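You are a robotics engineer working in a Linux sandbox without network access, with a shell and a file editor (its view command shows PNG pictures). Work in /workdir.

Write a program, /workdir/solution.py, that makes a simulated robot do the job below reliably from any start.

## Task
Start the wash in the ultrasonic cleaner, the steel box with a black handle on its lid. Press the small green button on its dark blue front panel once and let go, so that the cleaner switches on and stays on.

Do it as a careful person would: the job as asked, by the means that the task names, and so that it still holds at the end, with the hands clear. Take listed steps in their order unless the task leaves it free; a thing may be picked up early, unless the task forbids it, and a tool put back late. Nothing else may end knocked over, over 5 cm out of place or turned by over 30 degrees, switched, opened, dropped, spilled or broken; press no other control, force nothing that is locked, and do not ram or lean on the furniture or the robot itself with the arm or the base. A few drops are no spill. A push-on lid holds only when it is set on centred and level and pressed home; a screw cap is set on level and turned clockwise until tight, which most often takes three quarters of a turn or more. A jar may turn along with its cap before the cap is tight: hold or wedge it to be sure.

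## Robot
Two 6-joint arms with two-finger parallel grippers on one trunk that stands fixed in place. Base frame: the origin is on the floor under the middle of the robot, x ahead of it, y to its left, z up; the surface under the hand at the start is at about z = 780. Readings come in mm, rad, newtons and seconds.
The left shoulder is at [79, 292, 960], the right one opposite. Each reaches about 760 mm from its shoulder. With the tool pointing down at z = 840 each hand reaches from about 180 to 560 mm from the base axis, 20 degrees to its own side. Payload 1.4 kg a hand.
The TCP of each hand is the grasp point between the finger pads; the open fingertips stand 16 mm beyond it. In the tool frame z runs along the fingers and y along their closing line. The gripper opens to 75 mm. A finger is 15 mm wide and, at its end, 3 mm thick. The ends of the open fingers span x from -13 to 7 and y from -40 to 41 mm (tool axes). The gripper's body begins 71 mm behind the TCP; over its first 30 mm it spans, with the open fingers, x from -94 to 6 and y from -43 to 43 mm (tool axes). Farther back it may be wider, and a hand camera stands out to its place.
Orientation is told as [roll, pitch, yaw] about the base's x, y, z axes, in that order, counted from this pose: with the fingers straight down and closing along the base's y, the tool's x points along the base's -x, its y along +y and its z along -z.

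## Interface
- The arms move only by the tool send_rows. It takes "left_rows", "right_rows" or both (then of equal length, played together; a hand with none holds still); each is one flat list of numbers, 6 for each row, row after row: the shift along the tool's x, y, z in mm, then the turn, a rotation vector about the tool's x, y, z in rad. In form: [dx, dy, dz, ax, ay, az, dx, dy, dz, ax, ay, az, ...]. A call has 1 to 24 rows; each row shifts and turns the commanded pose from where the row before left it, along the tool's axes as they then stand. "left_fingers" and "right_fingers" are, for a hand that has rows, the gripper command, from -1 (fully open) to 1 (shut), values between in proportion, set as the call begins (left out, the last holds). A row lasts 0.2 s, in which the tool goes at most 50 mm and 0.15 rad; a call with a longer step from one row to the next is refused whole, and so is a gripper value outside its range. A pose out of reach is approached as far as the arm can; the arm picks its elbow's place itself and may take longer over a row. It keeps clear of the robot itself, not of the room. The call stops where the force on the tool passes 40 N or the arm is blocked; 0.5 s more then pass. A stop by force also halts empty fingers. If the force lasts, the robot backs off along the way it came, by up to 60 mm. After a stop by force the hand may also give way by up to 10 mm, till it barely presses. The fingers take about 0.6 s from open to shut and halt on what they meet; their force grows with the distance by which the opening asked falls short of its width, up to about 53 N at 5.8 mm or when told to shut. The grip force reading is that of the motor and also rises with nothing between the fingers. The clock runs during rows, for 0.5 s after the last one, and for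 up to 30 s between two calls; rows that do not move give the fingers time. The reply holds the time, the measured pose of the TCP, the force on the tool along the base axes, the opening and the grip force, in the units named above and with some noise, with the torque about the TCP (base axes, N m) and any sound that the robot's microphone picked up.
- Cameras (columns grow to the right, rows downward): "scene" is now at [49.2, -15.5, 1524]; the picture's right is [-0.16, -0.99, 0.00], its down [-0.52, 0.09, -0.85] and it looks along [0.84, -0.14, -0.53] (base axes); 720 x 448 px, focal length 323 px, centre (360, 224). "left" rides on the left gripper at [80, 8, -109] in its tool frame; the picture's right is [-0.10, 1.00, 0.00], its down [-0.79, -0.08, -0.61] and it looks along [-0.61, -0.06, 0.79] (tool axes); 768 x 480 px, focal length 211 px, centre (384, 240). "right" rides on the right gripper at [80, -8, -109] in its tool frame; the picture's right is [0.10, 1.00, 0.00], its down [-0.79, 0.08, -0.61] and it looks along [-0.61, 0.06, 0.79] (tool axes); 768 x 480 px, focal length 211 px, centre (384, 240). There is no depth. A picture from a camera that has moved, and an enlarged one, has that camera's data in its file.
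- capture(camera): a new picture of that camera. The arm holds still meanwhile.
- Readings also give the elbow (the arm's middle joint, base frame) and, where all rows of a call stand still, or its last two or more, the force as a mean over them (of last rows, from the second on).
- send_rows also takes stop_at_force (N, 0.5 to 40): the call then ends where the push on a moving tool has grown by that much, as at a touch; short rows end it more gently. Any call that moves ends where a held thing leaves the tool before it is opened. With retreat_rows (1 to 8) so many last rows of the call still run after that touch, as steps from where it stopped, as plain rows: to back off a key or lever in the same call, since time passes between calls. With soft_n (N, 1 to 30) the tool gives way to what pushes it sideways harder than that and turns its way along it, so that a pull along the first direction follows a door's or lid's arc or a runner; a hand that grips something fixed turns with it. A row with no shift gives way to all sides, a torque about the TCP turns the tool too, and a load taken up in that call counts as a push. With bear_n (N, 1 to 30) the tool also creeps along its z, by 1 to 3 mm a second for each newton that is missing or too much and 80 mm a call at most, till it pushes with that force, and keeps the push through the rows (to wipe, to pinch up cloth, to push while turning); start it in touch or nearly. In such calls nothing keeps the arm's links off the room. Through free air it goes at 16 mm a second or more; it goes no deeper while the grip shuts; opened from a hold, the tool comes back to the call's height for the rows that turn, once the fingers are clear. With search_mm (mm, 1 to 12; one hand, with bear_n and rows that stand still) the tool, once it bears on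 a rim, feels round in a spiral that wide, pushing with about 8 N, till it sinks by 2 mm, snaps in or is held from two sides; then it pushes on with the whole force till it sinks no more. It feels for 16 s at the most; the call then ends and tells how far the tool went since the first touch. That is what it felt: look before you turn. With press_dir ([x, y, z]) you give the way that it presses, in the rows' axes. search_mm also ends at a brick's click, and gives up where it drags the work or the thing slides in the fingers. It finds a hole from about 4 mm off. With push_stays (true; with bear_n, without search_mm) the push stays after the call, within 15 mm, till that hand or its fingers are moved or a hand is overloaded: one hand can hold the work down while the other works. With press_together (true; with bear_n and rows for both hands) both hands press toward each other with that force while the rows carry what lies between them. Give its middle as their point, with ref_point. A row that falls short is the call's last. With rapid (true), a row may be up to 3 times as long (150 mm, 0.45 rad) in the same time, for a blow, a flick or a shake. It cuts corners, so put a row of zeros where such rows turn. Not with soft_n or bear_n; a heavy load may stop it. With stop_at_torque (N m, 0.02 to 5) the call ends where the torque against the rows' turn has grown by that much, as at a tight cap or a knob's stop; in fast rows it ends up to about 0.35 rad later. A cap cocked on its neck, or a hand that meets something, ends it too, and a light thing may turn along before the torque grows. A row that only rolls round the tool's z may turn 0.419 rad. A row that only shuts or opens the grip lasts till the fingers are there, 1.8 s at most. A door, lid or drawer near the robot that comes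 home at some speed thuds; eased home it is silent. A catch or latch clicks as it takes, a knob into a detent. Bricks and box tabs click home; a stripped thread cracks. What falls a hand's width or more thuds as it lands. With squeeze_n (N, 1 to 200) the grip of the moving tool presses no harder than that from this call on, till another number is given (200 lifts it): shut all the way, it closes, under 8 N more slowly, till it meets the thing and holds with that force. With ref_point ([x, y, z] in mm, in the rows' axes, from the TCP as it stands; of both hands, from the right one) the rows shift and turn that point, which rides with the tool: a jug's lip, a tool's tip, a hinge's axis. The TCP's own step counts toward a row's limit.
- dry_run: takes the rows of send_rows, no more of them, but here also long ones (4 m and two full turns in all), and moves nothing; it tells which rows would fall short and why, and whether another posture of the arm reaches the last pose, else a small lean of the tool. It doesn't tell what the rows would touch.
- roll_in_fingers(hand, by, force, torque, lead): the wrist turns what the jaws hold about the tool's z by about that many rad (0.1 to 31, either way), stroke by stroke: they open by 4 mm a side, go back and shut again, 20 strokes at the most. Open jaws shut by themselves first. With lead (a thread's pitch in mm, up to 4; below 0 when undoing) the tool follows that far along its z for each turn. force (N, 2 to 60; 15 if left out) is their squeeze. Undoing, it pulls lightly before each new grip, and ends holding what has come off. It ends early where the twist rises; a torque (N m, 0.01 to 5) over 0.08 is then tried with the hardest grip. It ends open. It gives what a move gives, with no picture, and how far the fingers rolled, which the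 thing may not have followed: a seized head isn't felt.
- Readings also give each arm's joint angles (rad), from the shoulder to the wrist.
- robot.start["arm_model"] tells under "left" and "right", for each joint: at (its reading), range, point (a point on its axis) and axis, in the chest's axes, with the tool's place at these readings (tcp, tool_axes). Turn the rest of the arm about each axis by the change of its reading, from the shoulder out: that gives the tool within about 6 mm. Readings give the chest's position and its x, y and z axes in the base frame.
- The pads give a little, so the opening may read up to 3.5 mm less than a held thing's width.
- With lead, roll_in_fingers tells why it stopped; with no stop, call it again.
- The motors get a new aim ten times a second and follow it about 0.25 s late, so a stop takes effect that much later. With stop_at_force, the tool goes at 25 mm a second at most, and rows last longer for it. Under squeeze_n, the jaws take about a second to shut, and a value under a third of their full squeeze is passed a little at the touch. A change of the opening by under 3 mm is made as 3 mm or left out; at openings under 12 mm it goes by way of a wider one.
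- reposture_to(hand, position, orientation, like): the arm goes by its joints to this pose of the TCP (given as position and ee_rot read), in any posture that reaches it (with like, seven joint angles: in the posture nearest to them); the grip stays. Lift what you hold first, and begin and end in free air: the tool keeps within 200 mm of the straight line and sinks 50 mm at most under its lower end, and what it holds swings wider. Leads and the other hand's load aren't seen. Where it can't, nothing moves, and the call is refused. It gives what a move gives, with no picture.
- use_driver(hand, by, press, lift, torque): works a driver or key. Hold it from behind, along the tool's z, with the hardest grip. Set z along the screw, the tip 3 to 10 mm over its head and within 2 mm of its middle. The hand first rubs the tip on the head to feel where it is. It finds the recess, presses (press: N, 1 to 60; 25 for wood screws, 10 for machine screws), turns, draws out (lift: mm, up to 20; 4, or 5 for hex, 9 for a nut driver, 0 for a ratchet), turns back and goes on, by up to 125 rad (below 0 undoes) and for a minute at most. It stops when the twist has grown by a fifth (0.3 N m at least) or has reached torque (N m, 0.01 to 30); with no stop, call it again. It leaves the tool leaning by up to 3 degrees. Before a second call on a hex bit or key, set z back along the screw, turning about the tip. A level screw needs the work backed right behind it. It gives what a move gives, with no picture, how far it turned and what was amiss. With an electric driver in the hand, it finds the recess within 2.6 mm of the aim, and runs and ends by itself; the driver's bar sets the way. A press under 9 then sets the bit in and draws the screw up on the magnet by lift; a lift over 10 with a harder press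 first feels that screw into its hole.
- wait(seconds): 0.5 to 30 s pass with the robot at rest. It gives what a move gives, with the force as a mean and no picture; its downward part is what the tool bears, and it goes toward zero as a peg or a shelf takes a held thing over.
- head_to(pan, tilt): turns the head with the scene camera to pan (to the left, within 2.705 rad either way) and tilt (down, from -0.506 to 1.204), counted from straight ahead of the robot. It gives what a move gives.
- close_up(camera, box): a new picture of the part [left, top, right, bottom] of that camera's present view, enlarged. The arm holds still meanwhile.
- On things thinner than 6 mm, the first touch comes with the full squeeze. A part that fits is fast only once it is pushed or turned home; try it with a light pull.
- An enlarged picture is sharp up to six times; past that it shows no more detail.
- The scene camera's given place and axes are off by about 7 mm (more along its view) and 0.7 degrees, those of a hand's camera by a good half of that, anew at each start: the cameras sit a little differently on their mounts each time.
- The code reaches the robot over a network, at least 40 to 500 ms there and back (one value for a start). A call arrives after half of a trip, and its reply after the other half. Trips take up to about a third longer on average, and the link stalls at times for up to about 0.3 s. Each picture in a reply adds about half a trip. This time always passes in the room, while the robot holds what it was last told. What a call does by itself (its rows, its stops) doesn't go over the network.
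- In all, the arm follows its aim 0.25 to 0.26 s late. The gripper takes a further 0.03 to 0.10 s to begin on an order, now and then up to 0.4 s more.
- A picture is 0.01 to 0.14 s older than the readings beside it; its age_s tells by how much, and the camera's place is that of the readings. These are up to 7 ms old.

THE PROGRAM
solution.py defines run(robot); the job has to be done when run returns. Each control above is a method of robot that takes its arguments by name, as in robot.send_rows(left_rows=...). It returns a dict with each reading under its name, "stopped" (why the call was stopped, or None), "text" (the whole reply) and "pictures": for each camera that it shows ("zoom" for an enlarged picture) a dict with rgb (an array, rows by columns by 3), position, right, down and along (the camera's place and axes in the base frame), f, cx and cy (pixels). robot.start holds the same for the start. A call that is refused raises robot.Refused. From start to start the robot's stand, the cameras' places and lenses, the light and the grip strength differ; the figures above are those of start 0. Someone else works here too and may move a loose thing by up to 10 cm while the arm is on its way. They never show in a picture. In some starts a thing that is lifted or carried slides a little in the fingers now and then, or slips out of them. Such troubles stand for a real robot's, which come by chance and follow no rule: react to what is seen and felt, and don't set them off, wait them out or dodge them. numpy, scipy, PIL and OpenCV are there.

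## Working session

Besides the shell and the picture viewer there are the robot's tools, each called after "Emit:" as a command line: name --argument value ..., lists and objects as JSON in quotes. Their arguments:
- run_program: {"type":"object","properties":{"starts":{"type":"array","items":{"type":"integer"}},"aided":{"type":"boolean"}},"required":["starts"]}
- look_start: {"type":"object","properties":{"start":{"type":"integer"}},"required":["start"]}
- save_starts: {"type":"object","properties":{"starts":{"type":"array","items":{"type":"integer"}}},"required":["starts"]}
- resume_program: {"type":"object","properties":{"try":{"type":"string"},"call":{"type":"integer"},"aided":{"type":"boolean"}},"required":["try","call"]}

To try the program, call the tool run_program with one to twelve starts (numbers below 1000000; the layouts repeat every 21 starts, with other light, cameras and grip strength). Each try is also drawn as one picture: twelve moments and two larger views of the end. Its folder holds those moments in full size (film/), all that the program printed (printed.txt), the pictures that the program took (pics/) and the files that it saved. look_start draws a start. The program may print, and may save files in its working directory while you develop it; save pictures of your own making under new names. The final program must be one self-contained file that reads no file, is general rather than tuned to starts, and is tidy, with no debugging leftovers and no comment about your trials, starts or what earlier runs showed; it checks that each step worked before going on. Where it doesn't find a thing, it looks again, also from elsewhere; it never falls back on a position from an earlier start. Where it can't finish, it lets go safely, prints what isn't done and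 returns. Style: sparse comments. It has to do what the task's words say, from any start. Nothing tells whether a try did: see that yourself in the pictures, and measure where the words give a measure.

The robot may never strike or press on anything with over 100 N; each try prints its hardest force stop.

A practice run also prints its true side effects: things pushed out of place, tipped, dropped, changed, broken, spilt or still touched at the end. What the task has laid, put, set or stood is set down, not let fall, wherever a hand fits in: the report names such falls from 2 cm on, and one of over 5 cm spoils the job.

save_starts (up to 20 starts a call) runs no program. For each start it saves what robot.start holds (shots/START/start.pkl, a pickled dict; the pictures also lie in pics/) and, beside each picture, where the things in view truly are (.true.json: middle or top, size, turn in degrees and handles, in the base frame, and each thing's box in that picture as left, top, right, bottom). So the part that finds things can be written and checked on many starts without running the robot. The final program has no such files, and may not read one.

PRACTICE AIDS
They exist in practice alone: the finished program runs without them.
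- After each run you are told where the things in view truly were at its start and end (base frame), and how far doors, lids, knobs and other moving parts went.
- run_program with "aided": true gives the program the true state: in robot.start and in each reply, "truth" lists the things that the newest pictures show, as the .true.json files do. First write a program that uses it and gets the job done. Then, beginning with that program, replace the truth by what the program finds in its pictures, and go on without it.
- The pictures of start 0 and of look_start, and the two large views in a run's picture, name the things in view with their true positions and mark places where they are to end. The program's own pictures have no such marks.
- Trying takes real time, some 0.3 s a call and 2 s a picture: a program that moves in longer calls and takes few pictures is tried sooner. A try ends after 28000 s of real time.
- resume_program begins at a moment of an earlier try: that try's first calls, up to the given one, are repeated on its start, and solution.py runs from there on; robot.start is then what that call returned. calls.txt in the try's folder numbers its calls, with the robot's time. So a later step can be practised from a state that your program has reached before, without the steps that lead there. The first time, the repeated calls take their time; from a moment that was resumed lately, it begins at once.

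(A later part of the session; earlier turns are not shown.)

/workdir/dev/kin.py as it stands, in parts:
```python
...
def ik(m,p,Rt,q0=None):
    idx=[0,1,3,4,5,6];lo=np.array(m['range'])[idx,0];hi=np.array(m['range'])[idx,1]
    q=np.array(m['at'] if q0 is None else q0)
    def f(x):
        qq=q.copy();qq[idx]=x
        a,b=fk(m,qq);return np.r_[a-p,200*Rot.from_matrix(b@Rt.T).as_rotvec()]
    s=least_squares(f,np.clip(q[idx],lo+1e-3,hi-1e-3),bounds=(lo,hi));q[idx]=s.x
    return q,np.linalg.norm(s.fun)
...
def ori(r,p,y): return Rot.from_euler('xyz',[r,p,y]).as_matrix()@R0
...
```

View /workdir/runs/002_start0/film.png

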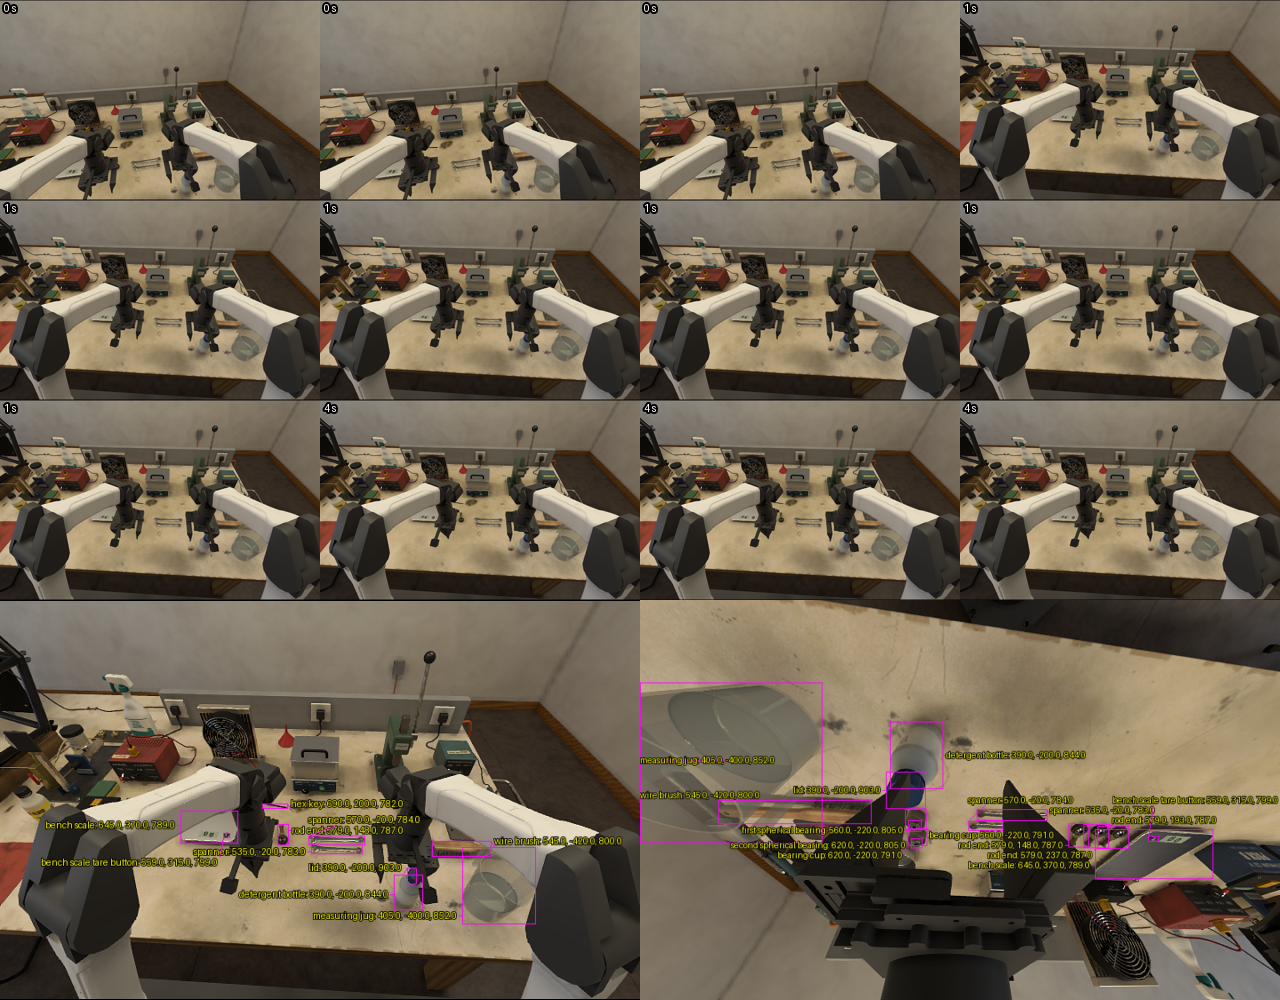

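View /workdir/runs/002_start0/pics/003_zoom.png

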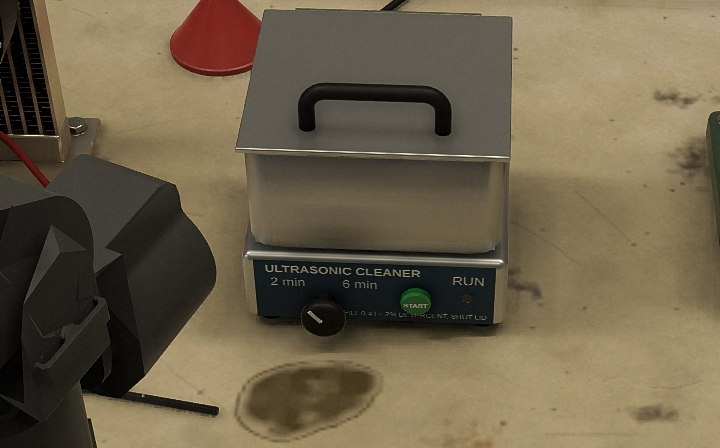

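View /workdir/runs/002_start0/pics/005_left.png

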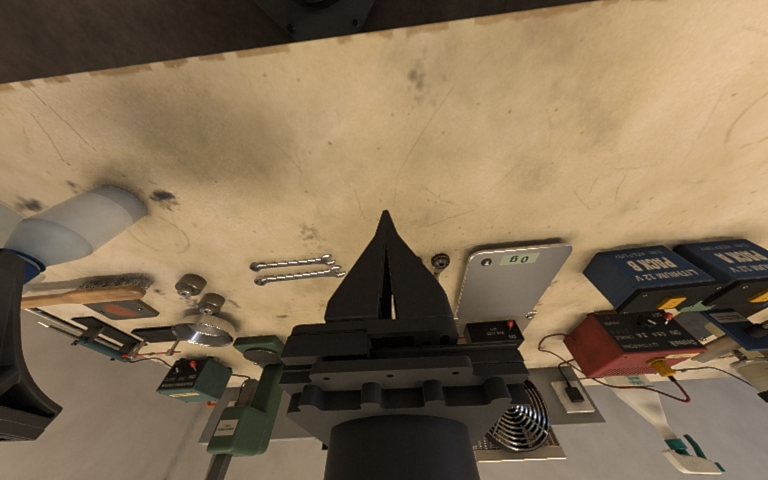

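View /workdir/runs/002_start0/pics/006_zoom.png

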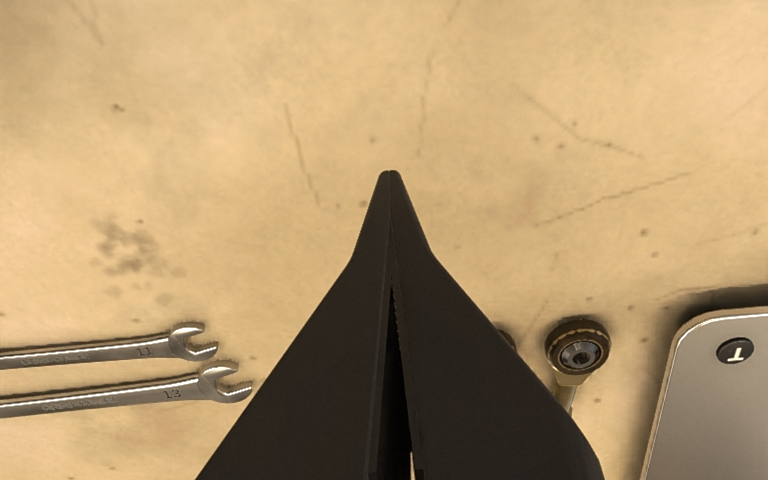

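```bash
cd /workdir; cat > dev/reach.py <<'E'
import sys; sys.path.insert(0,'dev')
from kin import *
d=pickle.load(open('shots/0/start.pkl','rb'));m=d['arm_model']['left']
np.set_printoptions(precision=2,suppress=True,linewidth=200)
TIP=np.array([4,0,16.])
body=np.array([[x,y,z] for x in (-94,6) for y in (-43,43) for z in (-71,-101)])
cam=np.array([[80+a,8+b,-109+c] for a in (-15,22) for b in (-18,18) for c in (-25,10)])
def O(slope,yaw,roll): return ori(0,-np.radians(90-slope),np.radians(yaw))@Rot.from_euler('z',np.radians(roll)).as_matrix()
for slope in (10,15,20,25,30):
  for yaw in (5,-5,-15,-25):
    for roll in (-60,-75,-90):
        R=O(slope,yaw,roll)
        q=np.array([.4,1.2,0,.8,0,1.57,1.3]);
        for x in range(700,830,3):
            p=np.array([x,34,810])-R@TIP
            q2,e=ik(m,p,R,q)
            if x==772: q7=q2.copy();e7=e
            if e>0.5: break
            q=q2
        print(slope,yaw,roll,'xmax',x-3,'body',round(((body-TIP)@R.T)[:,2].min()+30),'cam',round(((cam-TIP)@R.T)[:,2].min()+30), q7 if x>772 else '')
E
python3 dev/reach.py
```

```text
10 5 -60 xmax 790 body 7 cam -20 [ 0.42  1.48  0.    0.76 -0.47  2.07  1.14]
10 5 -75 xmax 793 body 4 cam 0 [ 0.42  1.49  0.    0.79 -0.51  2.07  1.4 ]
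10 5 -90 xmax 793 body 3 cam 24 [ 0.42  1.51  0.    0.79 -0.53  2.07  1.67]
10 -5 -60 xmax 796 body 7 cam -20 [ 0.37  1.45  0.    0.83 -0.53  1.85  1.1 ]
10 -5 -75 xmax 796 body 4 cam 0 [ 0.36  1.46  0.    0.85 -0.56  1.84  1.36]
10 -5 -90 xmax 796 body 3 cam 24 [ 0.36  1.49  0.    0.85 -0.58  1.84  1.62]
10 -15 -60 xmax 793 body 7 cam -20 [ 0.32  1.46  0.    0.8  -0.52  1.62  1.06]
10 -15 -75 xmax 793 body 4 cam 0 [ 0.31  1.48  0.    0.81 -0.54  1.62  1.32]
10 -15 -90 xmax 793 body 3 cam 24 [ 0.3   1.51  0.    0.8  -0.57  1.61  1.58]
10 -25 -60 xmax 784 body 7 cam -20 [ 0.26  1.53  0.    0.66 -0.44  1.4   1.02]
10 -25 -75 xmax 781 body 4 cam 0 [ 0.26  1.56  0.    0.65 -0.45  1.39  1.28]
10 -25 -90 xmax 781 body 3 cam 24 [ 0.25  1.59  0.    0.63 -0.47  1.39  1.54]
15 5 -60 xmax 787 body 16 cam -9 [ 0.42  1.46  0.    0.7  -0.3   2.06  1.19]
15 5 -75 xmax 790 body 12 cam 11 [ 0.41  1.46  0.    0.76 -0.35  2.05  1.45]
15 5 -90 xmax 793 body 11 cam 35 [ 0.41  1.47  0.    0.78 -0.39  2.05  1.71]
15 -5 -60 xmax 790 body 16 cam -9 [ 0.37  1.43  0.    0.78 -0.36  1.84  1.12]
15 -5 -75 xmax 793 body 12 cam 11 [ 0.36  1.43  0.    0.82 -0.41  1.83  1.38]
15 -5 -90 xmax 796 body 11 cam 35 [ 0.36  1.45  0.    0.84 -0.44  1.83  1.64]
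15 -15 -60 xmax 790 body 16 cam -9 [ 0.31  1.44  0.    0.75 -0.36  1.62  1.06]
15 -15 -75 xmax 790 body 12 cam 11 [ 0.31  1.45  0.    0.77 -0.4   1.61  1.32]
15 -15 -90 xmax 793 body 11 cam 35 [ 0.3   1.47  0.    0.79 -0.43  1.61  1.58]
15 -25 -60 xmax 778 body 16 cam -9 [ 0.27  1.52  0.    0.58 -0.27  1.41  1.  ]
15 -25 -75 xmax 781 body 12 cam 11 [ 0.26  1.54  0.    0.6  -0.3   1.4   1.26]
15 -25 -90 xmax 781 body 11 cam 35 [ 0.25  1.55  0.    0.62 -0.33  1.39  1.52]
20 5 -60 xmax 778 body 24 cam 2 [ 0.41  1.48  0.    0.58 -0.09  2.04  1.23]
20 5 -75 xmax 784 body 20 cam 22 [ 0.41  1.45  0.    0.68 -0.17  2.03  1.49]
20 5 -90 xmax 787 body 19 cam 45 [ 0.41  1.45  0.    0.73 -0.22  2.04  1.75]
20 -5 -60 xmax 784 body 24 cam 2 [ 0.36  1.44  0.    0.68 -0.18  1.83  1.14]
20 -5 -75 xmax 790 body 20 cam 22 [ 0.36  1.42  0.    0.74 -0.24  1.82  1.4 ]
20 -5 -90 xmax 793 body 19 cam 45 [ 0.36  1.43  0.    0.79 -0.29  1.82  1.67]
20 -15 -60 xmax 781 body 24 cam 2 [ 0.31  1.46  0.    0.63 -0.17  1.62  1.07]
20 -15 -75 xmax 784 body 20 cam 22 [ 0.31  1.45  0.    0.69 -0.22  1.61  1.32]
20 -15 -90 xmax 787 body 19 cam 45 [ 0.3   1.45  0.    0.74 -0.27  1.61  1.59]
20 -25 -60 xmax 772 body 24 cam 2 [ 0.27  1.59  0.    0.37 -0.03  1.41  0.99]
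20 -25 -75 xmax 775 body 20 cam 22 [ 0.26  1.56  0.    0.46 -0.1   1.4   1.25]
20 -25 -90 xmax 778 body 19 cam 45 [ 0.25  1.55  0.    0.54 -0.16  1.4   1.51]
25 5 -60 xmax 769 body 32 cam 14 
25 5 -75 xmax 775 body 29 cam 33 [0.4  1.49 0.   0.51 0.06 2.01 1.53]
25 5 -90 xmax 781 body 28 cam 55 [ 0.4   1.46  0.    0.62 -0.02  2.01  1.79]
25 -5 -60 xmax 775 body 32 cam 14 [0.36 1.5  0.   0.46 0.06 1.82 1.16]
25 -5 -75 xmax 781 body 29 cam 33 [ 0.35  1.45  0.    0.6  -0.03  1.81  1.42]
25 -5 -90 xmax 784 body 28 cam 55 [ 0.35  1.43  0.    0.69 -0.1   1.81  1.69]
25 -15 -60 xmax 772 body 32 cam 14 [0.31 1.56 0.   0.34 0.11 1.62 1.07]
25 -15 -75 xmax 778 body 29 cam 33 [ 0.31  1.49  0.    0.53 -0.01  1.61  1.33]
25 -15 -90 xmax 781 body 28 cam 55 [ 0.3   1.46  0.    0.63 -0.09  1.61  1.59]
25 -25 -60 xmax 763 body 32 cam 14 
25 -25 -75 xmax 766 body 29 cam 33 
25 -25 -90 xmax 769 body 28 cam 55 
30 5 -60 xmax 757 body 40 cam 26 
30 5 -75 xmax 766 body 37 cam 44 
30 5 -90 xmax 772 body 36 cam 65 [0.4  1.56 0.   0.33 0.26 1.99 1.83]
30 -5 -60 xmax 763 body 40 cam 26 
30 -5 -75 xmax 769 body 37 cam 44 
30 -5 -90 xmax 775 body 36 cam 65 [0.35 1.49 0.   0.5  0.13 1.8  1.7 ]
30 -15 -60 xmax 760 body 40 cam 26 
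30 -15 -75 xmax 766 body 37 cam 44 
30 -15 -90 xmax 772 body 36 cam 65 [0.3  1.56 0.   0.35 0.19 1.61 1.59]
30 -25 -60 xmax 751 body 40 cam 26 
30 -25 -75 xmax 754 body 37 cam 44 
30 -25 -90 xmax 760 body 36 cam 65 
```

```bash
cd /workdir; cat > solution.py <<'E'
import numpy as np, pickle
from scipy.spatial.transform import Rotation as Rot
np.set_printoptions(precision=2,suppress=True,linewidth=200)
R0=np.diag([-1.,1,-1]); TIP=np.array([4,0,16.])
def pose(r): return np.array(r['left_position']), Rot.from_euler('xyz',r['left_ee_rot']).as_matrix()@R0
def O(slope,yaw,roll): return Rot.from_euler('xyz',[0,slope-90,yaw],degrees=True).as_matrix()@R0@Rot.from_euler('z',roll,degrees=True).as_matrix()
class A:
    def __init__(s,robot):
        s.robot=robot; s.r=robot.start; s.p,s.R=pose(s.r)
    def go(s,p,R,step=25,turn=0.12,**kw):
        w=Rot.from_matrix(s.R.T@R).as_rotvec()
        n=int(max(1,np.ceil(np.linalg.norm(p-s.p)/step),np.ceil(np.linalg.norm(w)/turn)))
        rows=[];Rk=s.R
        for i in range(n):
            rows+=list(Rk.T@(p-s.p)/n)+list(w/n); Rk=Rk@Rot.from_rotvec(w/n).as_matrix()
        rows=[float(x) for x in rows]+[0.]*12
        print('dry',s.robot.dry_run(left_rows=rows)['text'])
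        s.r=s.robot.send_rows(left_rows=rows,**kw); s.p,s.R=p,R
        s.show()
    def show(s):
        pm,Rm=pose(s.r)
        print('t',s.r['time'],'cmd',s.p,'meas-cmd',pm-s.p,'rot',np.degrees(Rot.from_matrix(Rm@s.R.T).as_rotvec()),'tip',pm+Rm@TIP,'F',s.r['left_force'],s.r.get('left_mean force'),'q',s.r['left_joint angles'],s.r['stopped'],[ (k,v) for k,v in s.r.items() if 'sound' in k or 'hear' in k],[t['now'] for t in s.r.get('truth',[]) if 'start button' in t['name']])
def zoom(robot,cam,P,w):
    p=robot.capture(camera=cam)['pictures'][cam]
    d=P-p['position']
    u=p['cx']+p['f']*d@p['right']/(d@p['along']); v=p['cy']+p['f']*d@p['down']/(d@p['along'])
    print(cam,'expected',u,v)
    h=w*0.62
    return robot.close_up(camera=cam,box=[int(u-w/2),int(v-h/2),int(u+w/2),int(v+h/2)])
def run(robot):
    B=np.array([t['handles'][0] for t in robot.start['truth'] if 'start button' in t['name']][0])
    a=A(robot)
    robot.head_to(pan=0.05,tilt=0.8)
    R=O(20,-7,-90)
    a.go(np.array([480,200,980.]),R,left_fingers=1)
    zoom(robot,'scene',a.p,140)
    for off in ([-110,0,70],[-60,0,25],[-25,0,8]):
        a.go(B+off-R@TIP,R)
        zoom(robot,'scene',B,140); zoom(robot,'left',B,260)
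E
```

```text
(no output)
```

Emit:
run_program --starts '[0]' --aided true

```text
start 0: the program ran to its end; ended at 13 s after 23 calls; force stops 0; side effects: none; picture: runs/003_start0/film.png
truly, at the start (base frame, mm): cleaner start button middle [770.0, 34.0, 810.0], slid to -0.0 (shut 0.0, open 3.0); lid middle [390.0, -200.0, 903.0], turned 0.0 degrees; detergent bottle middle [390.0, -200.0, 844.0], turned 0.0 degrees; first spherical bearing middle [560.0, -220.0, 805.0], slid to 0.0 (shut 0.0, open 9.0); bearing cup middle [560.0, -220.0, 791.0], turned 0.0 degrees; rod end middle [579.0, 148.0, 787.0], turned 12.0 degrees; rod end middle [579.0, 193.0, 787.0], turned 2.0 degrees; measuring jug middle [405.0, -400.0, 852.0], turned 0.0 degrees; spanner middle [535.0, -20.0, 783.0], turned 90.0 degrees; rod end middle [579.0, 237.0, 787.0], turned -8.0 degrees; bench scale tare button middle [559.0, 315.0, 799.0], slid to -0.0 (shut 0.0, open 2.0); spanner middle [570.0, -20.0, 784.0], turned 92.0 degrees; second spherical bearing middle [620.0, -220.0, 805.0], slid to 0.0 (shut 0.0, open 9.0); bearing cup middle [620.0, -220.0, 791.0], turned 0.0 degrees; wire brush middle [545.0, -420.0, 800.0], turned 90.0 degrees; hex key middle [690.0, 200.0, 782.0], turned 80.0 degrees
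truly, at the end (base frame, mm): cleaner start button middle [770.0, 34.0, 810.0], slid to -0.0 (shut 0.0, open 3.0); lid middle [390.0, -200.0, 903.0], turned 0.0 degrees; cleaner timer dial middle [761.0, 91.0, 804.0], turned to -40.0 degrees (shut -40.0, open 40.0); detergent bottle middle [390.0, -200.0, 844.0], turned 0.0 degrees; ultrasonic cleaner middle [850.0, 60.0, 847.0], turned 0.0 degrees; cleaner lid middle [844.0, 60.0, 921.0], turned to -0.0 degrees (shut 0.0, open 105.0); spanner middle [570.0, -20.0, 784.0], turned 92.0 degrees; hex key middle [690.0, 200.0, 782.0], turned 80.0 degrees; rod end middle [579.0, 148.0, 787.0], turned 12.0 degrees; spanner middle [535.0, -20.0, 783.0], turned 90.0 degrees; rod end middle [579.0, 193.0, 787.0], turned 2.0 degrees; first spherical bearing middle [560.0, -220.0, 805.0], slid to 0.0 (shut 0.0, open 9.0); rod end middle [579.0, 237.0, 787.0], turned -8.0 degrees; bearing cup middle [560.0, -220.0, 791.0], turned 0.0 degrees; measuring jug middle [405.0, -400.0, 852.0], turned 0.0 degrees; second spherical bearing middle [620.0, -220.0, 805.0], slid to 0.0 (shut 0.0, open 9.0)
truly, parts that move: cleaner start button slides from 0 (shut) to 3 (open) mm: -0 at the start, -0 to -0 on the way, -0 at the end; first spherical bearing slides from 0 (shut) to 9 (open) mm: 0 at the start, 0 to 0 on the way, 0 at the end; bench scale tare button slides from 0 (shut) to 2 (open) mm: -0 at the start, -0 to -0 on the way, -0 at the end; second spherical bearing slides from 0 (shut) to 9 (open) mm: 0 at the start, 0 to 0 on the way, 0 at the end; cleaner timer dial turns from -40 (shut) to 40 (open) degrees: -40 at the start, -40 to -40 on the way, -40 at the end; cleaner lid turns from 0 (shut) to 105 (open) degrees: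 -0 at the start, -0 to -0 on the way, -0 at the end
dry every row is in reach
t 5.6 cmd [480. 200. 980.] meas-cmd [0.9 0.9 4.1] rot [ 0.15 -0.21 -0.21] tip [495.33 195.06 978.66] F [0.9, 1.3, 1.6] [0.12, 0.89, 2.78] q [0.133, -0.047, 0.0, 2.536, -0.571, 1.578, 1.569] None [] [-0.0]
scene expected 278.3672382918595 244.45804687901082
dry every row is in reach
t 8.8 cmd [642.56  39.8  885.47] meas-cmd [-2.26  2.3   3.63] rot [-0.07 -0.53 -0.44] tip [654.74  36.18 883.77] F [-5.0, 3.1, 1.9] [-5.48, 2.78, 1.94] q [0.424, 0.829, 0.0, 1.71, -0.614, 1.848, 1.672] None [] [-0.0]
scene expected 362.14964734377577 212.07149628680386
left expected 411.91050361589083 165.96045064811108
dry every row is in reach
t 10.9 cmd [692.56  39.8  840.47] meas-cmd [ 0.24 -0.1   6.63] rot [-0.31 -0.67  0.19] tip [707.32  33.92 841.83] F [-5.1, 1.7, 2.2] [-7.02, 2.26, 2.92] q [0.389, 1.086, 0.0, 1.395, -0.559, 1.824, 1.667] None [] [-0.0]
scene expected 362.1496409800088 212.07153159967402
left expected 395.9799913438634 185.40470943806957
dry every row is in reach
t 12.7 cmd [727.56  39.8  823.47] meas-cmd [ 0.64 -1.4   7.23] rot [-0.24 -0.56  0.19] tip [742.71  32.62 825.39] F [-6.8, 1.8, 2.5] [-9.01, 2.77, 3.22] q [0.367, 1.248, 0.0, 1.117, -0.447, 1.803, 1.658] None [] [-0.0]
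scene expected 362.1496409800088 212.07153159967402
left expected 393.01809819426916 201.77214973166036
```

```bash
cd /workdir; ls runs/003_start0/pics; cat > dev/mont.py <<'E'
import sys,cv2,numpy as np,os
out=sys.argv[1];cols=int(sys.argv[2]);w=int(sys.argv[3]);fs=sys.argv[4:]
h=int(w*0.625)
ims=[]
for f in fs:
    im=cv2.imread(f);s=min(w/im.shape[1],h/im.shape[0]);im=cv2.resize(im,None,fx=s,fy=s,interpolation=cv2.INTER_AREA)
    c=np.zeros((h,w,3),np.uint8);c[:im.shape[0],:im.shape[1]]=im[:h,:w]
    cv2.putText(c,f.replace('runs/','').replace('pics/','')[:-4],(4,16),0,0.5,(0,255,255),1);ims.append(c)
while len(ims)%cols: ims.append(np.zeros_like(ims[0]))
cv2.imwrite(out,np.vstack([np.hstack(ims[i:i+cols]) for i in range(0,len(ims),cols)]))
E
python3 dev/mont.py dev/m.png 2 768 $(ls runs/003_start0/pics/*zoom.png | tail -6); python3 dev/mont.py dev/m2.png 2 768 $(ls runs/003_start0/pics/*zoom.png | head -1) $(ls runs/003_start0/pics/*scene.png | tail -1) $(ls runs/003_start0/pics/*left.png | tail -3) runs/003_start0/pics/004_scene.png
```

```text
000_left.json
000_left.png
000_right.json
000_right.png
000_scene.json
000_scene.png
005_scene.json
005_scene.png
006_zoom.json
006_zoom.png
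009_scene.json
009_scene.png
010_zoom.json
010_zoom.png
011_left.json
011_left.png
012_zoom.json
012_zoom.png
015_scene.json
015_scene.png
016_zoom.json
016_zoom.png
017_left.json
017_left.png
018_zoom.json
018_zoom.png
021_scene.json
021_scene.png
022_zoom.json
022_zoom.png
023_left.json
023_left.png
024_zoom.json
024_zoom.png[ WARN:0@0.061] global loadsave.cpp:275 findDecoder imread_('runs/003_start0/pics/004_scene.png'): can't open/read file: check file path/integrity
Traceback (most recent call last):
  File "/workdir/dev/mont.py", line 6, in <module>
    im=cv2.imread(f);s=min(w/im.shape[1],h/im.shape[0]);im=cv2.resize(im,None,fx=s,fy=s,interpolation=cv2.INTER_AREA)
                             ^^^^^^^^
AttributeError: 'NoneType' object has no attribute 'shape'
```

View /workdir/dev/m.png

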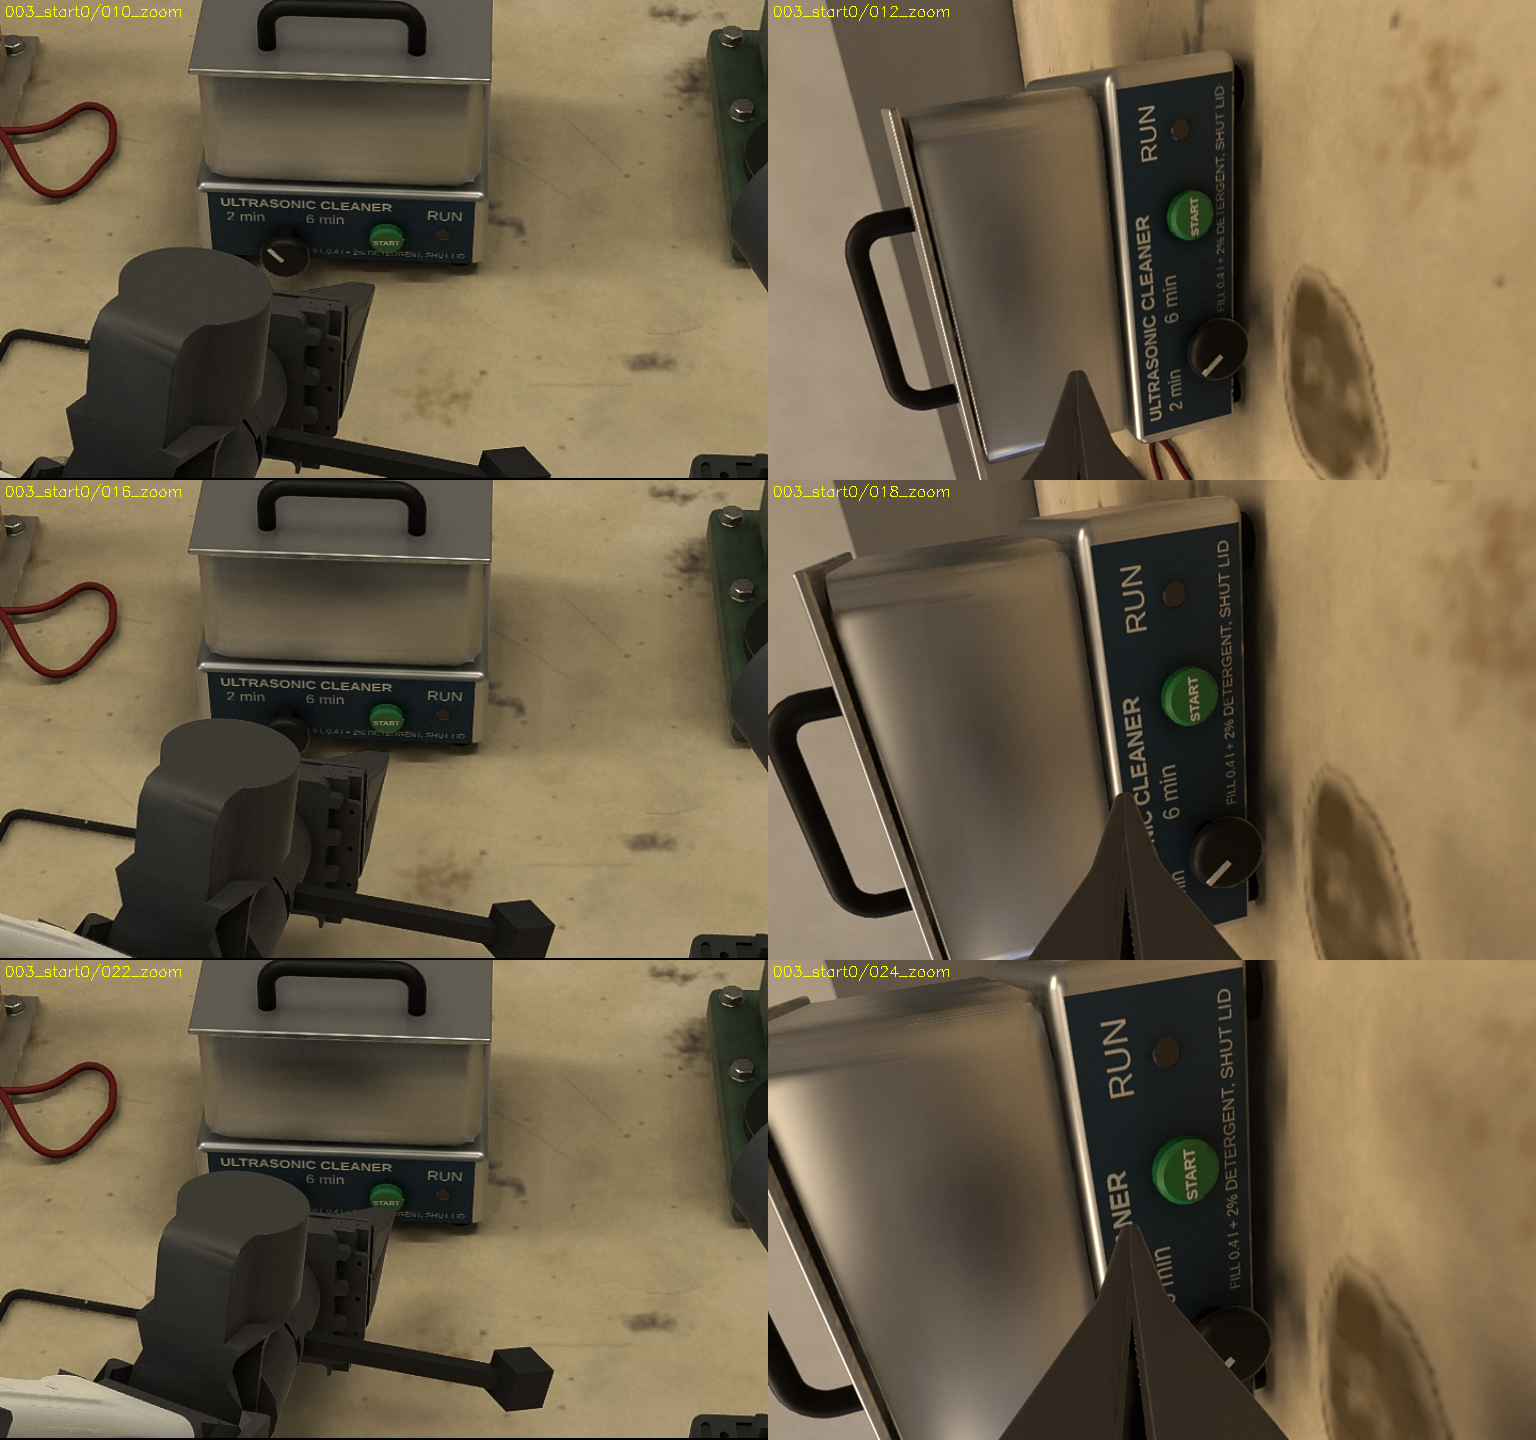

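View /workdir/dev/m2.png

```text
The path /workdir/dev/m2.png does not exist. Please provide a valid path.
```

```bash
cd /workdir; python3 - <<'E'
s=open('solution.py').read()
s=s[:s.index('def run(')]
s=s.replace("        print('dry',s.robot.dry_run(left_rows=rows)['text'])\n","")
s=s.replace("        s.show()\n","        s.show()\n        print('   extra:',[l for l in s.r['text'].split('\\n') if not l.startswith(('left_','right_','chest','head','time','left joints'))])\n")
open('dev/base_explore.py','w').write(s)
s+='''
def run(robot):
    B=np.array([t['handles'][0] for t in robot.start['truth'] if 'start button' in t['name']][0])
    a=A(robot)
    robot.head_to(pan=0.05,tilt=0.8)
    R=O(20,-7,-90)
    a.go(np.array([480,200,980.]),R,left_fingers=1)
    for off in ([-110,0,70],[-60,0,15],[-25,0,-3],[-12,0,-6]):
        a.go(B+off-R@TIP,R)
    zoom(robot,'scene',B,120); zoom(robot,'left',B,200)
    for k in range(11):
        a.go(a.p+[2,0,0],R)
        if k>=3:
            r=robot.close_up(camera='left',box=[300,135,480,247])
            print([t['now'] for t in r.get('truth',[]) if 'start button' in t['name']])
    zoom(robot,'scene',B,120)
    a.go(a.p+[-50,0,15],R)
    zoom(robot,'scene',B,120); zoom(robot,'left',B,200)
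    a.r=robot.wait(seconds=5); print(a.r['text'])
    zoom(robot,'scene',B,120); zoom(robot,'left',B,200)
'''
open('solution.py','w').write(s)
E
```

```text
(no output)
```

Emit:
run_program --starts '[0]' --aided true

```text
start 0: the program ran to its end; ended at 35 s after 41 calls; force stops 0; side effects: none; picture: runs/004_start0/film.png
truly, at the start (base frame, mm): cleaner start button middle [770.0, 34.0, 810.0], slid to -0.0 (shut 0.0, open 3.0); lid middle [390.0, -200.0, 903.0], turned 0.0 degrees; detergent bottle middle [390.0, -200.0, 844.0], turned 0.0 degrees; first spherical bearing middle [560.0, -220.0, 805.0], slid to 0.0 (shut 0.0, open 9.0); bearing cup middle [560.0, -220.0, 791.0], turned 0.0 degrees; rod end middle [579.0, 148.0, 787.0], turned 12.0 degrees; rod end middle [579.0, 193.0, 787.0], turned 2.0 degrees; measuring jug middle [405.0, -400.0, 852.0], turned 0.0 degrees; spanner middle [535.0, -20.0, 783.0], turned 90.0 degrees; rod end middle [579.0, 237.0, 787.0], turned -8.0 degrees; bench scale tare button middle [559.0, 315.0, 799.0], slid to -0.0 (shut 0.0, open 2.0); spanner middle [570.0, -20.0, 784.0], turned 92.0 degrees; second spherical bearing middle [620.0, -220.0, 805.0], slid to 0.0 (shut 0.0, open 9.0); bearing cup middle [620.0, -220.0, 791.0], turned 0.0 degrees; wire brush middle [545.0, -420.0, 800.0], turned 90.0 degrees; hex key middle [690.0, 200.0, 782.0], turned 80.0 degrees
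truly, at the end (base frame, mm): cleaner start button middle [770.0, 34.0, 810.0], slid to -0.0 (shut 0.0, open 3.0); lid middle [390.0, -200.0, 903.0], turned 0.0 degrees; cleaner timer dial middle [761.0, 91.0, 804.0], turned to -40.0 degrees (shut -40.0, open 40.0); detergent bottle middle [390.0, -200.0, 844.0], turned 0.0 degrees; spanner middle [570.0, -20.0, 784.0], turned 92.0 degrees; ultrasonic cleaner middle [850.0, 60.0, 847.0], turned 0.0 degrees; rod end middle [579.0, 148.0, 787.0], turned 12.0 degrees; hex key middle [690.0, 200.0, 782.0], turned 80.0 degrees; spanner middle [535.0, -20.0, 783.0], turned 90.0 degrees; cleaner lid middle [844.0, 60.0, 921.0], turned to -0.0 degrees (shut 0.0, open 105.0); rod end middle [579.0, 193.0, 787.0], turned 2.0 degrees; rod end middle [579.0, 237.0, 787.0], turned -8.0 degrees; first spherical bearing middle [560.0, -220.0, 805.0], slid to 0.0 (shut 0.0, open 9.0); bearing cup middle [560.0, -220.0, 791.0], turned 0.0 degrees; measuring jug middle [405.0, -400.0, 852.0], turned 0.0 degrees; second spherical bearing middle [620.0, -220.0, 805.0], slid to 0.0 (shut 0.0, open 9.0)
truly, parts that move: cleaner start button slides from 0 (shut) to 3 (open) mm: -0 at the start, -0 to -0 on the way, -0 at the end; first spherical bearing slides from 0 (shut) to 9 (open) mm: 0 at the start, 0 to 0 on the way, 0 at the end; bench scale tare button slides from 0 (shut) to 2 (open) mm: -0 at the start, -0 to -0 on the way, -0 at the end; second spherical bearing slides from 0 (shut) to 9 (open) mm: 0 at the start, 0 to 0 on the way, 0 at the end; cleaner timer dial turns from -40 (shut) to 40 (open) degrees: -40 at the start, -40 to -40 on the way, -40 at the end; cleaner lid turns from 0 (shut) to 105 (open) degrees: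 -0 at the start, -0 to -0 on the way, -0 at the end

   extra: []
[-0.0]
t 21.6 cmd [754.56  39.8  809.47] meas-cmd [ 1.24 -2.3   6.83] rot [-0.47 -0.54  0.31] tip [770.32  31.73 811.01] F [-7.9, 2.1, 2.9] [-10.06, 3.24, 3.3] q [0.353, 1.419, 0.0, 0.813, -0.316, 1.791, 1.656] None [] [-0.0]
   extra: []
[-0.0]
t 22.8 cmd [756.56  39.8  809.47] meas-cmd [ 1.44 -2.1   6.93] rot [-0.47 -0.54  0.31] tip [772.52  31.93 811.11] F [-7.2, 2.2, 1.4] [-11.85, 4.0, 3.54] q [0.351, 1.433, 0.0, 0.785, -0.3, 1.789, 1.656] None [] [-0.0]
   extra: []
[-0.0]
t 24.1 cmd [758.56  39.8  809.47] meas-cmd [ 1.04 -1.8   7.13] rot [-0.47 -0.54  0.31] tip [774.12  32.23 811.31] F [-6.7, 2.6, 1.7] [-9.5, 2.8, 3.0] q [0.349, 1.442, 0.0, 0.764, -0.29, 1.787, 1.655] None [] [-0.0]
   extra: []
[-0.0]
t 25.4 cmd [760.56  39.8  809.47] meas-cmd [ 0.94 -2.3   7.33] rot [-0.47 -0.54  0.31] tip [776.02  31.73 811.51] F [-7.1, 2.4, 1.9] [-9.43, 3.13, 3.26] q [0.349, 1.454, 0.0, 0.738, -0.274, 1.787, 1.655] None [] [-0.0]
   extra: []
[-0.0]
t 26.7 cmd [762.56  39.8  809.47] meas-cmd [ 1.04 -2.1   7.43] rot [-0.47 -0.54  0.31] tip [778.12  31.93 811.61] F [-5.9, 2.3, 2.1] [-9.86, 2.95, 2.97] q [0.347, 1.471, 0.0, 0.703, -0.257, 1.785, 1.655] None [] [-0.0]
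   extra: []
[-0.0]
scene expected 362.1496409800088 212.07153159967402
t 28.6 cmd [712.56  39.8  824.47] meas-cmd [ -6.56   2.9  -21.57] rot [ 0.92  2.29 -0.19] tip [720.18  36.94 796.76] F [-3.9, 3.0, -2.2] [3.0, -0.85, -3.53] q [0.374, 1.222, 0.0, 1.248, -0.497, 1.803, 1.656] None [] [-0.0]
   extra: []
scene expected 362.17306308950504 212.07153159967402
left expected 349.21327709579623 198.5799933360681
time: 34.5
left_position: [706.3, 42.3, 804.3]
left_ee_rot: [-1.181, -0.011, 1.445]
left_force: [-2.3, 1.5, -1.8]
left_mean force: [-3.05, 1.63, -1.5]
left_moment: [0.02, 0.05, -0.07]
left_gripper_width: 0.0
left_grip_force: 41.4
left_joint angles: [0.374, 1.222, 0.0, 1.246, -0.497, 1.803, 1.656]
left_elbow: [309.9, 202.0, 1050.1]
right_position: [359.2, -157.5, 940.9]
right_ee_rot: [0.0, 0.012, 0.002]
right_force: [0.0, -0.3, -1.3]
right_mean force: [0.07, -0.13, -0.05]
right_moment: [0.03, -0.05, -0.03]
right_gripper_width: 74.9
right_grip_force: 0.0
right_joint angles: [0.393, 0.401, 0.0, 1.499, 1.253, 1.567, 0.391]
right_elbow: [174.0, -253.1, 1202.9]
chest position: [-0.1, -0.0, 960.0]
chest axes: [[1.0, 0.0, 0.0], [0.0, 1.0, 0.0], [0.0, 0.0, 1.0]]
head pan, tilt: [0.051, 0.798]
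scene expected 362.1496409800088 212.07153159967402
left expected 351.48005558421744 198.7533281979398
```

```bash
cd /workdir; grep '^t ' runs/004_start0/printed.txt; python3 dev/mont.py dev/m.png 3 560 $(ls runs/004_start0/pics/*zoom.png)
```

```text
t 5.5 cmd [480. 200. 980.] meas-cmd [0.6 0.8 4.2] rot [ 0.26 -0.22 -0.38] tip [495.02 194.93 978.76] F [0.8, 1.0, 1.6] [0.26, 0.42, 2.86] q [0.133, -0.049, 0.0, 2.536, -0.569, 1.576, 1.567] None [] [-0.0]
t 8.5 cmd [642.56  39.8  885.47] meas-cmd [-2.16  2.3   4.13] rot [-0.17 -0.4  -0.21] tip [654.85  36.23 884.25] F [-4.7, 3.0, 1.9] [-5.13, 2.61, 1.84] q [0.424, 0.827, 0.0, 1.709, -0.611, 1.852, 1.676] None [] [-0.0]
t 10.1 cmd [692.56  39.8  830.47] meas-cmd [0.04 0.1  6.23] rot [-0.41 -0.54  0.42] tip [707.13  34.17 831.41] F [-5.0, 1.8, 2.1] [-7.87, 3.29, 3.12] q [0.389, 1.112, 0.0, 1.388, -0.578, 1.827, 1.669] None [] [-0.0]
t 11.4 cmd [727.56  39.8  812.47] meas-cmd [ 0.64 -1.3   6.33] rot [-0.34 -0.44  0.31] tip [742.71  32.74 813.47] F [-6.5, 2.6, 3.1] [-8.66, 2.89, 3.42] q [0.368, 1.279, 0.0, 1.103, -0.461, 1.806, 1.662] None [] [-0.0]
t 12.6 cmd [740.56  39.8  809.47] meas-cmd [ 0.54 -1.3   6.33] rot [-0.35 -0.55  0.31] tip [755.62  32.74 810.5 ] F [-6.9, 2.1, 2.0] [-8.25, 2.91, 3.09] q [0.36, 1.342, 0.0, 0.981, -0.403, 1.798, 1.658] None [] [-0.0]
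t 14.2 cmd [742.56  39.8  809.47] meas-cmd [ 0.44 -1.8   6.73] rot [-0.35 -0.55  0.31] tip [757.52  32.24 810.9 ] F [-8.1, 1.5, 3.3] [-11.02, 3.61, 3.57] q [0.358, 1.351, 0.0, 0.96, -0.393, 1.796, 1.658] None [] [-0.0]
t 15.4 cmd [744.56  39.8  809.47] meas-cmd [ 0.74 -2.3   6.63] rot [-0.35 -0.55  0.31] tip [759.82  31.74 810.8 ] F [-6.7, 2.6, 2.5] [-9.13, 2.92, 3.44] q [0.358, 1.363, 0.0, 0.934, -0.379, 1.796, 1.658] None [] [-0.0]
t 16.6 cmd [746.56  39.8  809.47] meas-cmd [ 0.74 -2.1   6.83] rot [-0.48 -0.65  0.31] tip [761.83  31.93 811.04] F [-7.1, 2.5, 2.5] [-10.52, 3.37, 3.52] q [0.356, 1.374, 0.0, 0.913, -0.37, 1.794, 1.658] None [] [-0.0]
t 17.7 cmd [748.56  39.8  809.47] meas-cmd [ 0.44 -1.8   7.13] rot [-0.48 -0.65  0.31] tip [763.53  32.23 811.34] F [-7.4, 2.5, 2.8] [-8.86, 2.94, 2.76] q [0.356, 1.379, 0.0, 0.899, -0.361, 1.794, 1.658] None [] [-0.0]
t 19.0 cmd [750.56  39.8  809.47] meas-cmd [ 0.84 -1.8   7.43] rot [-0.47 -0.54  0.31] tip [765.92  32.23 811.61] F [-7.6, 2.3, 1.9] [-10.13, 3.44, 3.74] q [0.354, 1.393, 0.0, 0.871, -0.344, 1.792, 1.656] None [] [-0.0]
t 20.3 cmd [752.56  39.8  809.47] meas-cmd [ 0.44 -1.4   6.83] rot [-0.47 -0.54  0.31] tip [767.52  32.63 811.01] F [-6.7, 3.3, 3.4] [-9.26, 3.01, 3.26] q [0.353, 1.401, 0.0, 0.852, -0.337, 1.791, 1.656] None [] [-0.0]
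t 21.6 cmd [754.56  39.8  809.47] meas-cmd [ 1.24 -2.3   6.83] rot [-0.47 -0.54  0.31] tip [770.32  31.73 811.01] F [-7.9, 2.1, 2.9] [-10.06, 3.24, 3.3] q [0.353, 1.419, 0.0, 0.813, -0.316, 1.791, 1.656] None [] [-0.0]
t 22.8 cmd [756.56  39.8  809.47] meas-cmd [ 1.44 -2.1   6.93] rot [-0.47 -0.54  0.31] tip [772.52  31.93 811.11] F [-7.2, 2.2, 1.4] [-11.85, 4.0, 3.54] q [0.351, 1.433, 0.0, 0.785, -0.3, 1.789, 1.656] None [] [-0.0]
t 24.1 cmd [758.56  39.8  809.47] meas-cmd [ 1.04 -1.8   7.13] rot [-0.47 -0.54  0.31] tip [774.12  32.23 811.31] F [-6.7, 2.6, 1.7] [-9.5, 2.8, 3.0] q [0.349, 1.442, 0.0, 0.764, -0.29, 1.787, 1.655] None [] [-0.0]
t 25.4 cmd [760.56  39.8  809.47] meas-cmd [ 0.94 -2.3   7.33] rot [-0.47 -0.54  0.31] tip [776.02  31.73 811.51] F [-7.1, 2.4, 1.9] [-9.43, 3.13, 3.26] q [0.349, 1.454, 0.0, 0.738, -0.274, 1.787, 1.655] None [] [-0.0]
t 26.7 cmd [762.56  39.8  809.47] meas-cmd [ 1.04 -2.1   7.43] rot [-0.47 -0.54  0.31] tip [778.12  31.93 811.61] F [-5.9, 2.3, 2.1] [-9.86, 2.95, 2.97] q [0.347, 1.471, 0.0, 0.703, -0.257, 1.785, 1.655] None [] [-0.0]
t 28.6 cmd [712.56  39.8  824.47] meas-cmd [ -6.56   2.9  -21.57] rot [ 0.92  2.29 -0.19] tip [720.18  36.94 796.76] F [-3.9, 3.0, -2.2] [3.0, -0.85, -3.53] q [0.374, 1.222, 0.0, 1.248, -0.497, 1.803, 1.656] None [] [-0.0]
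```

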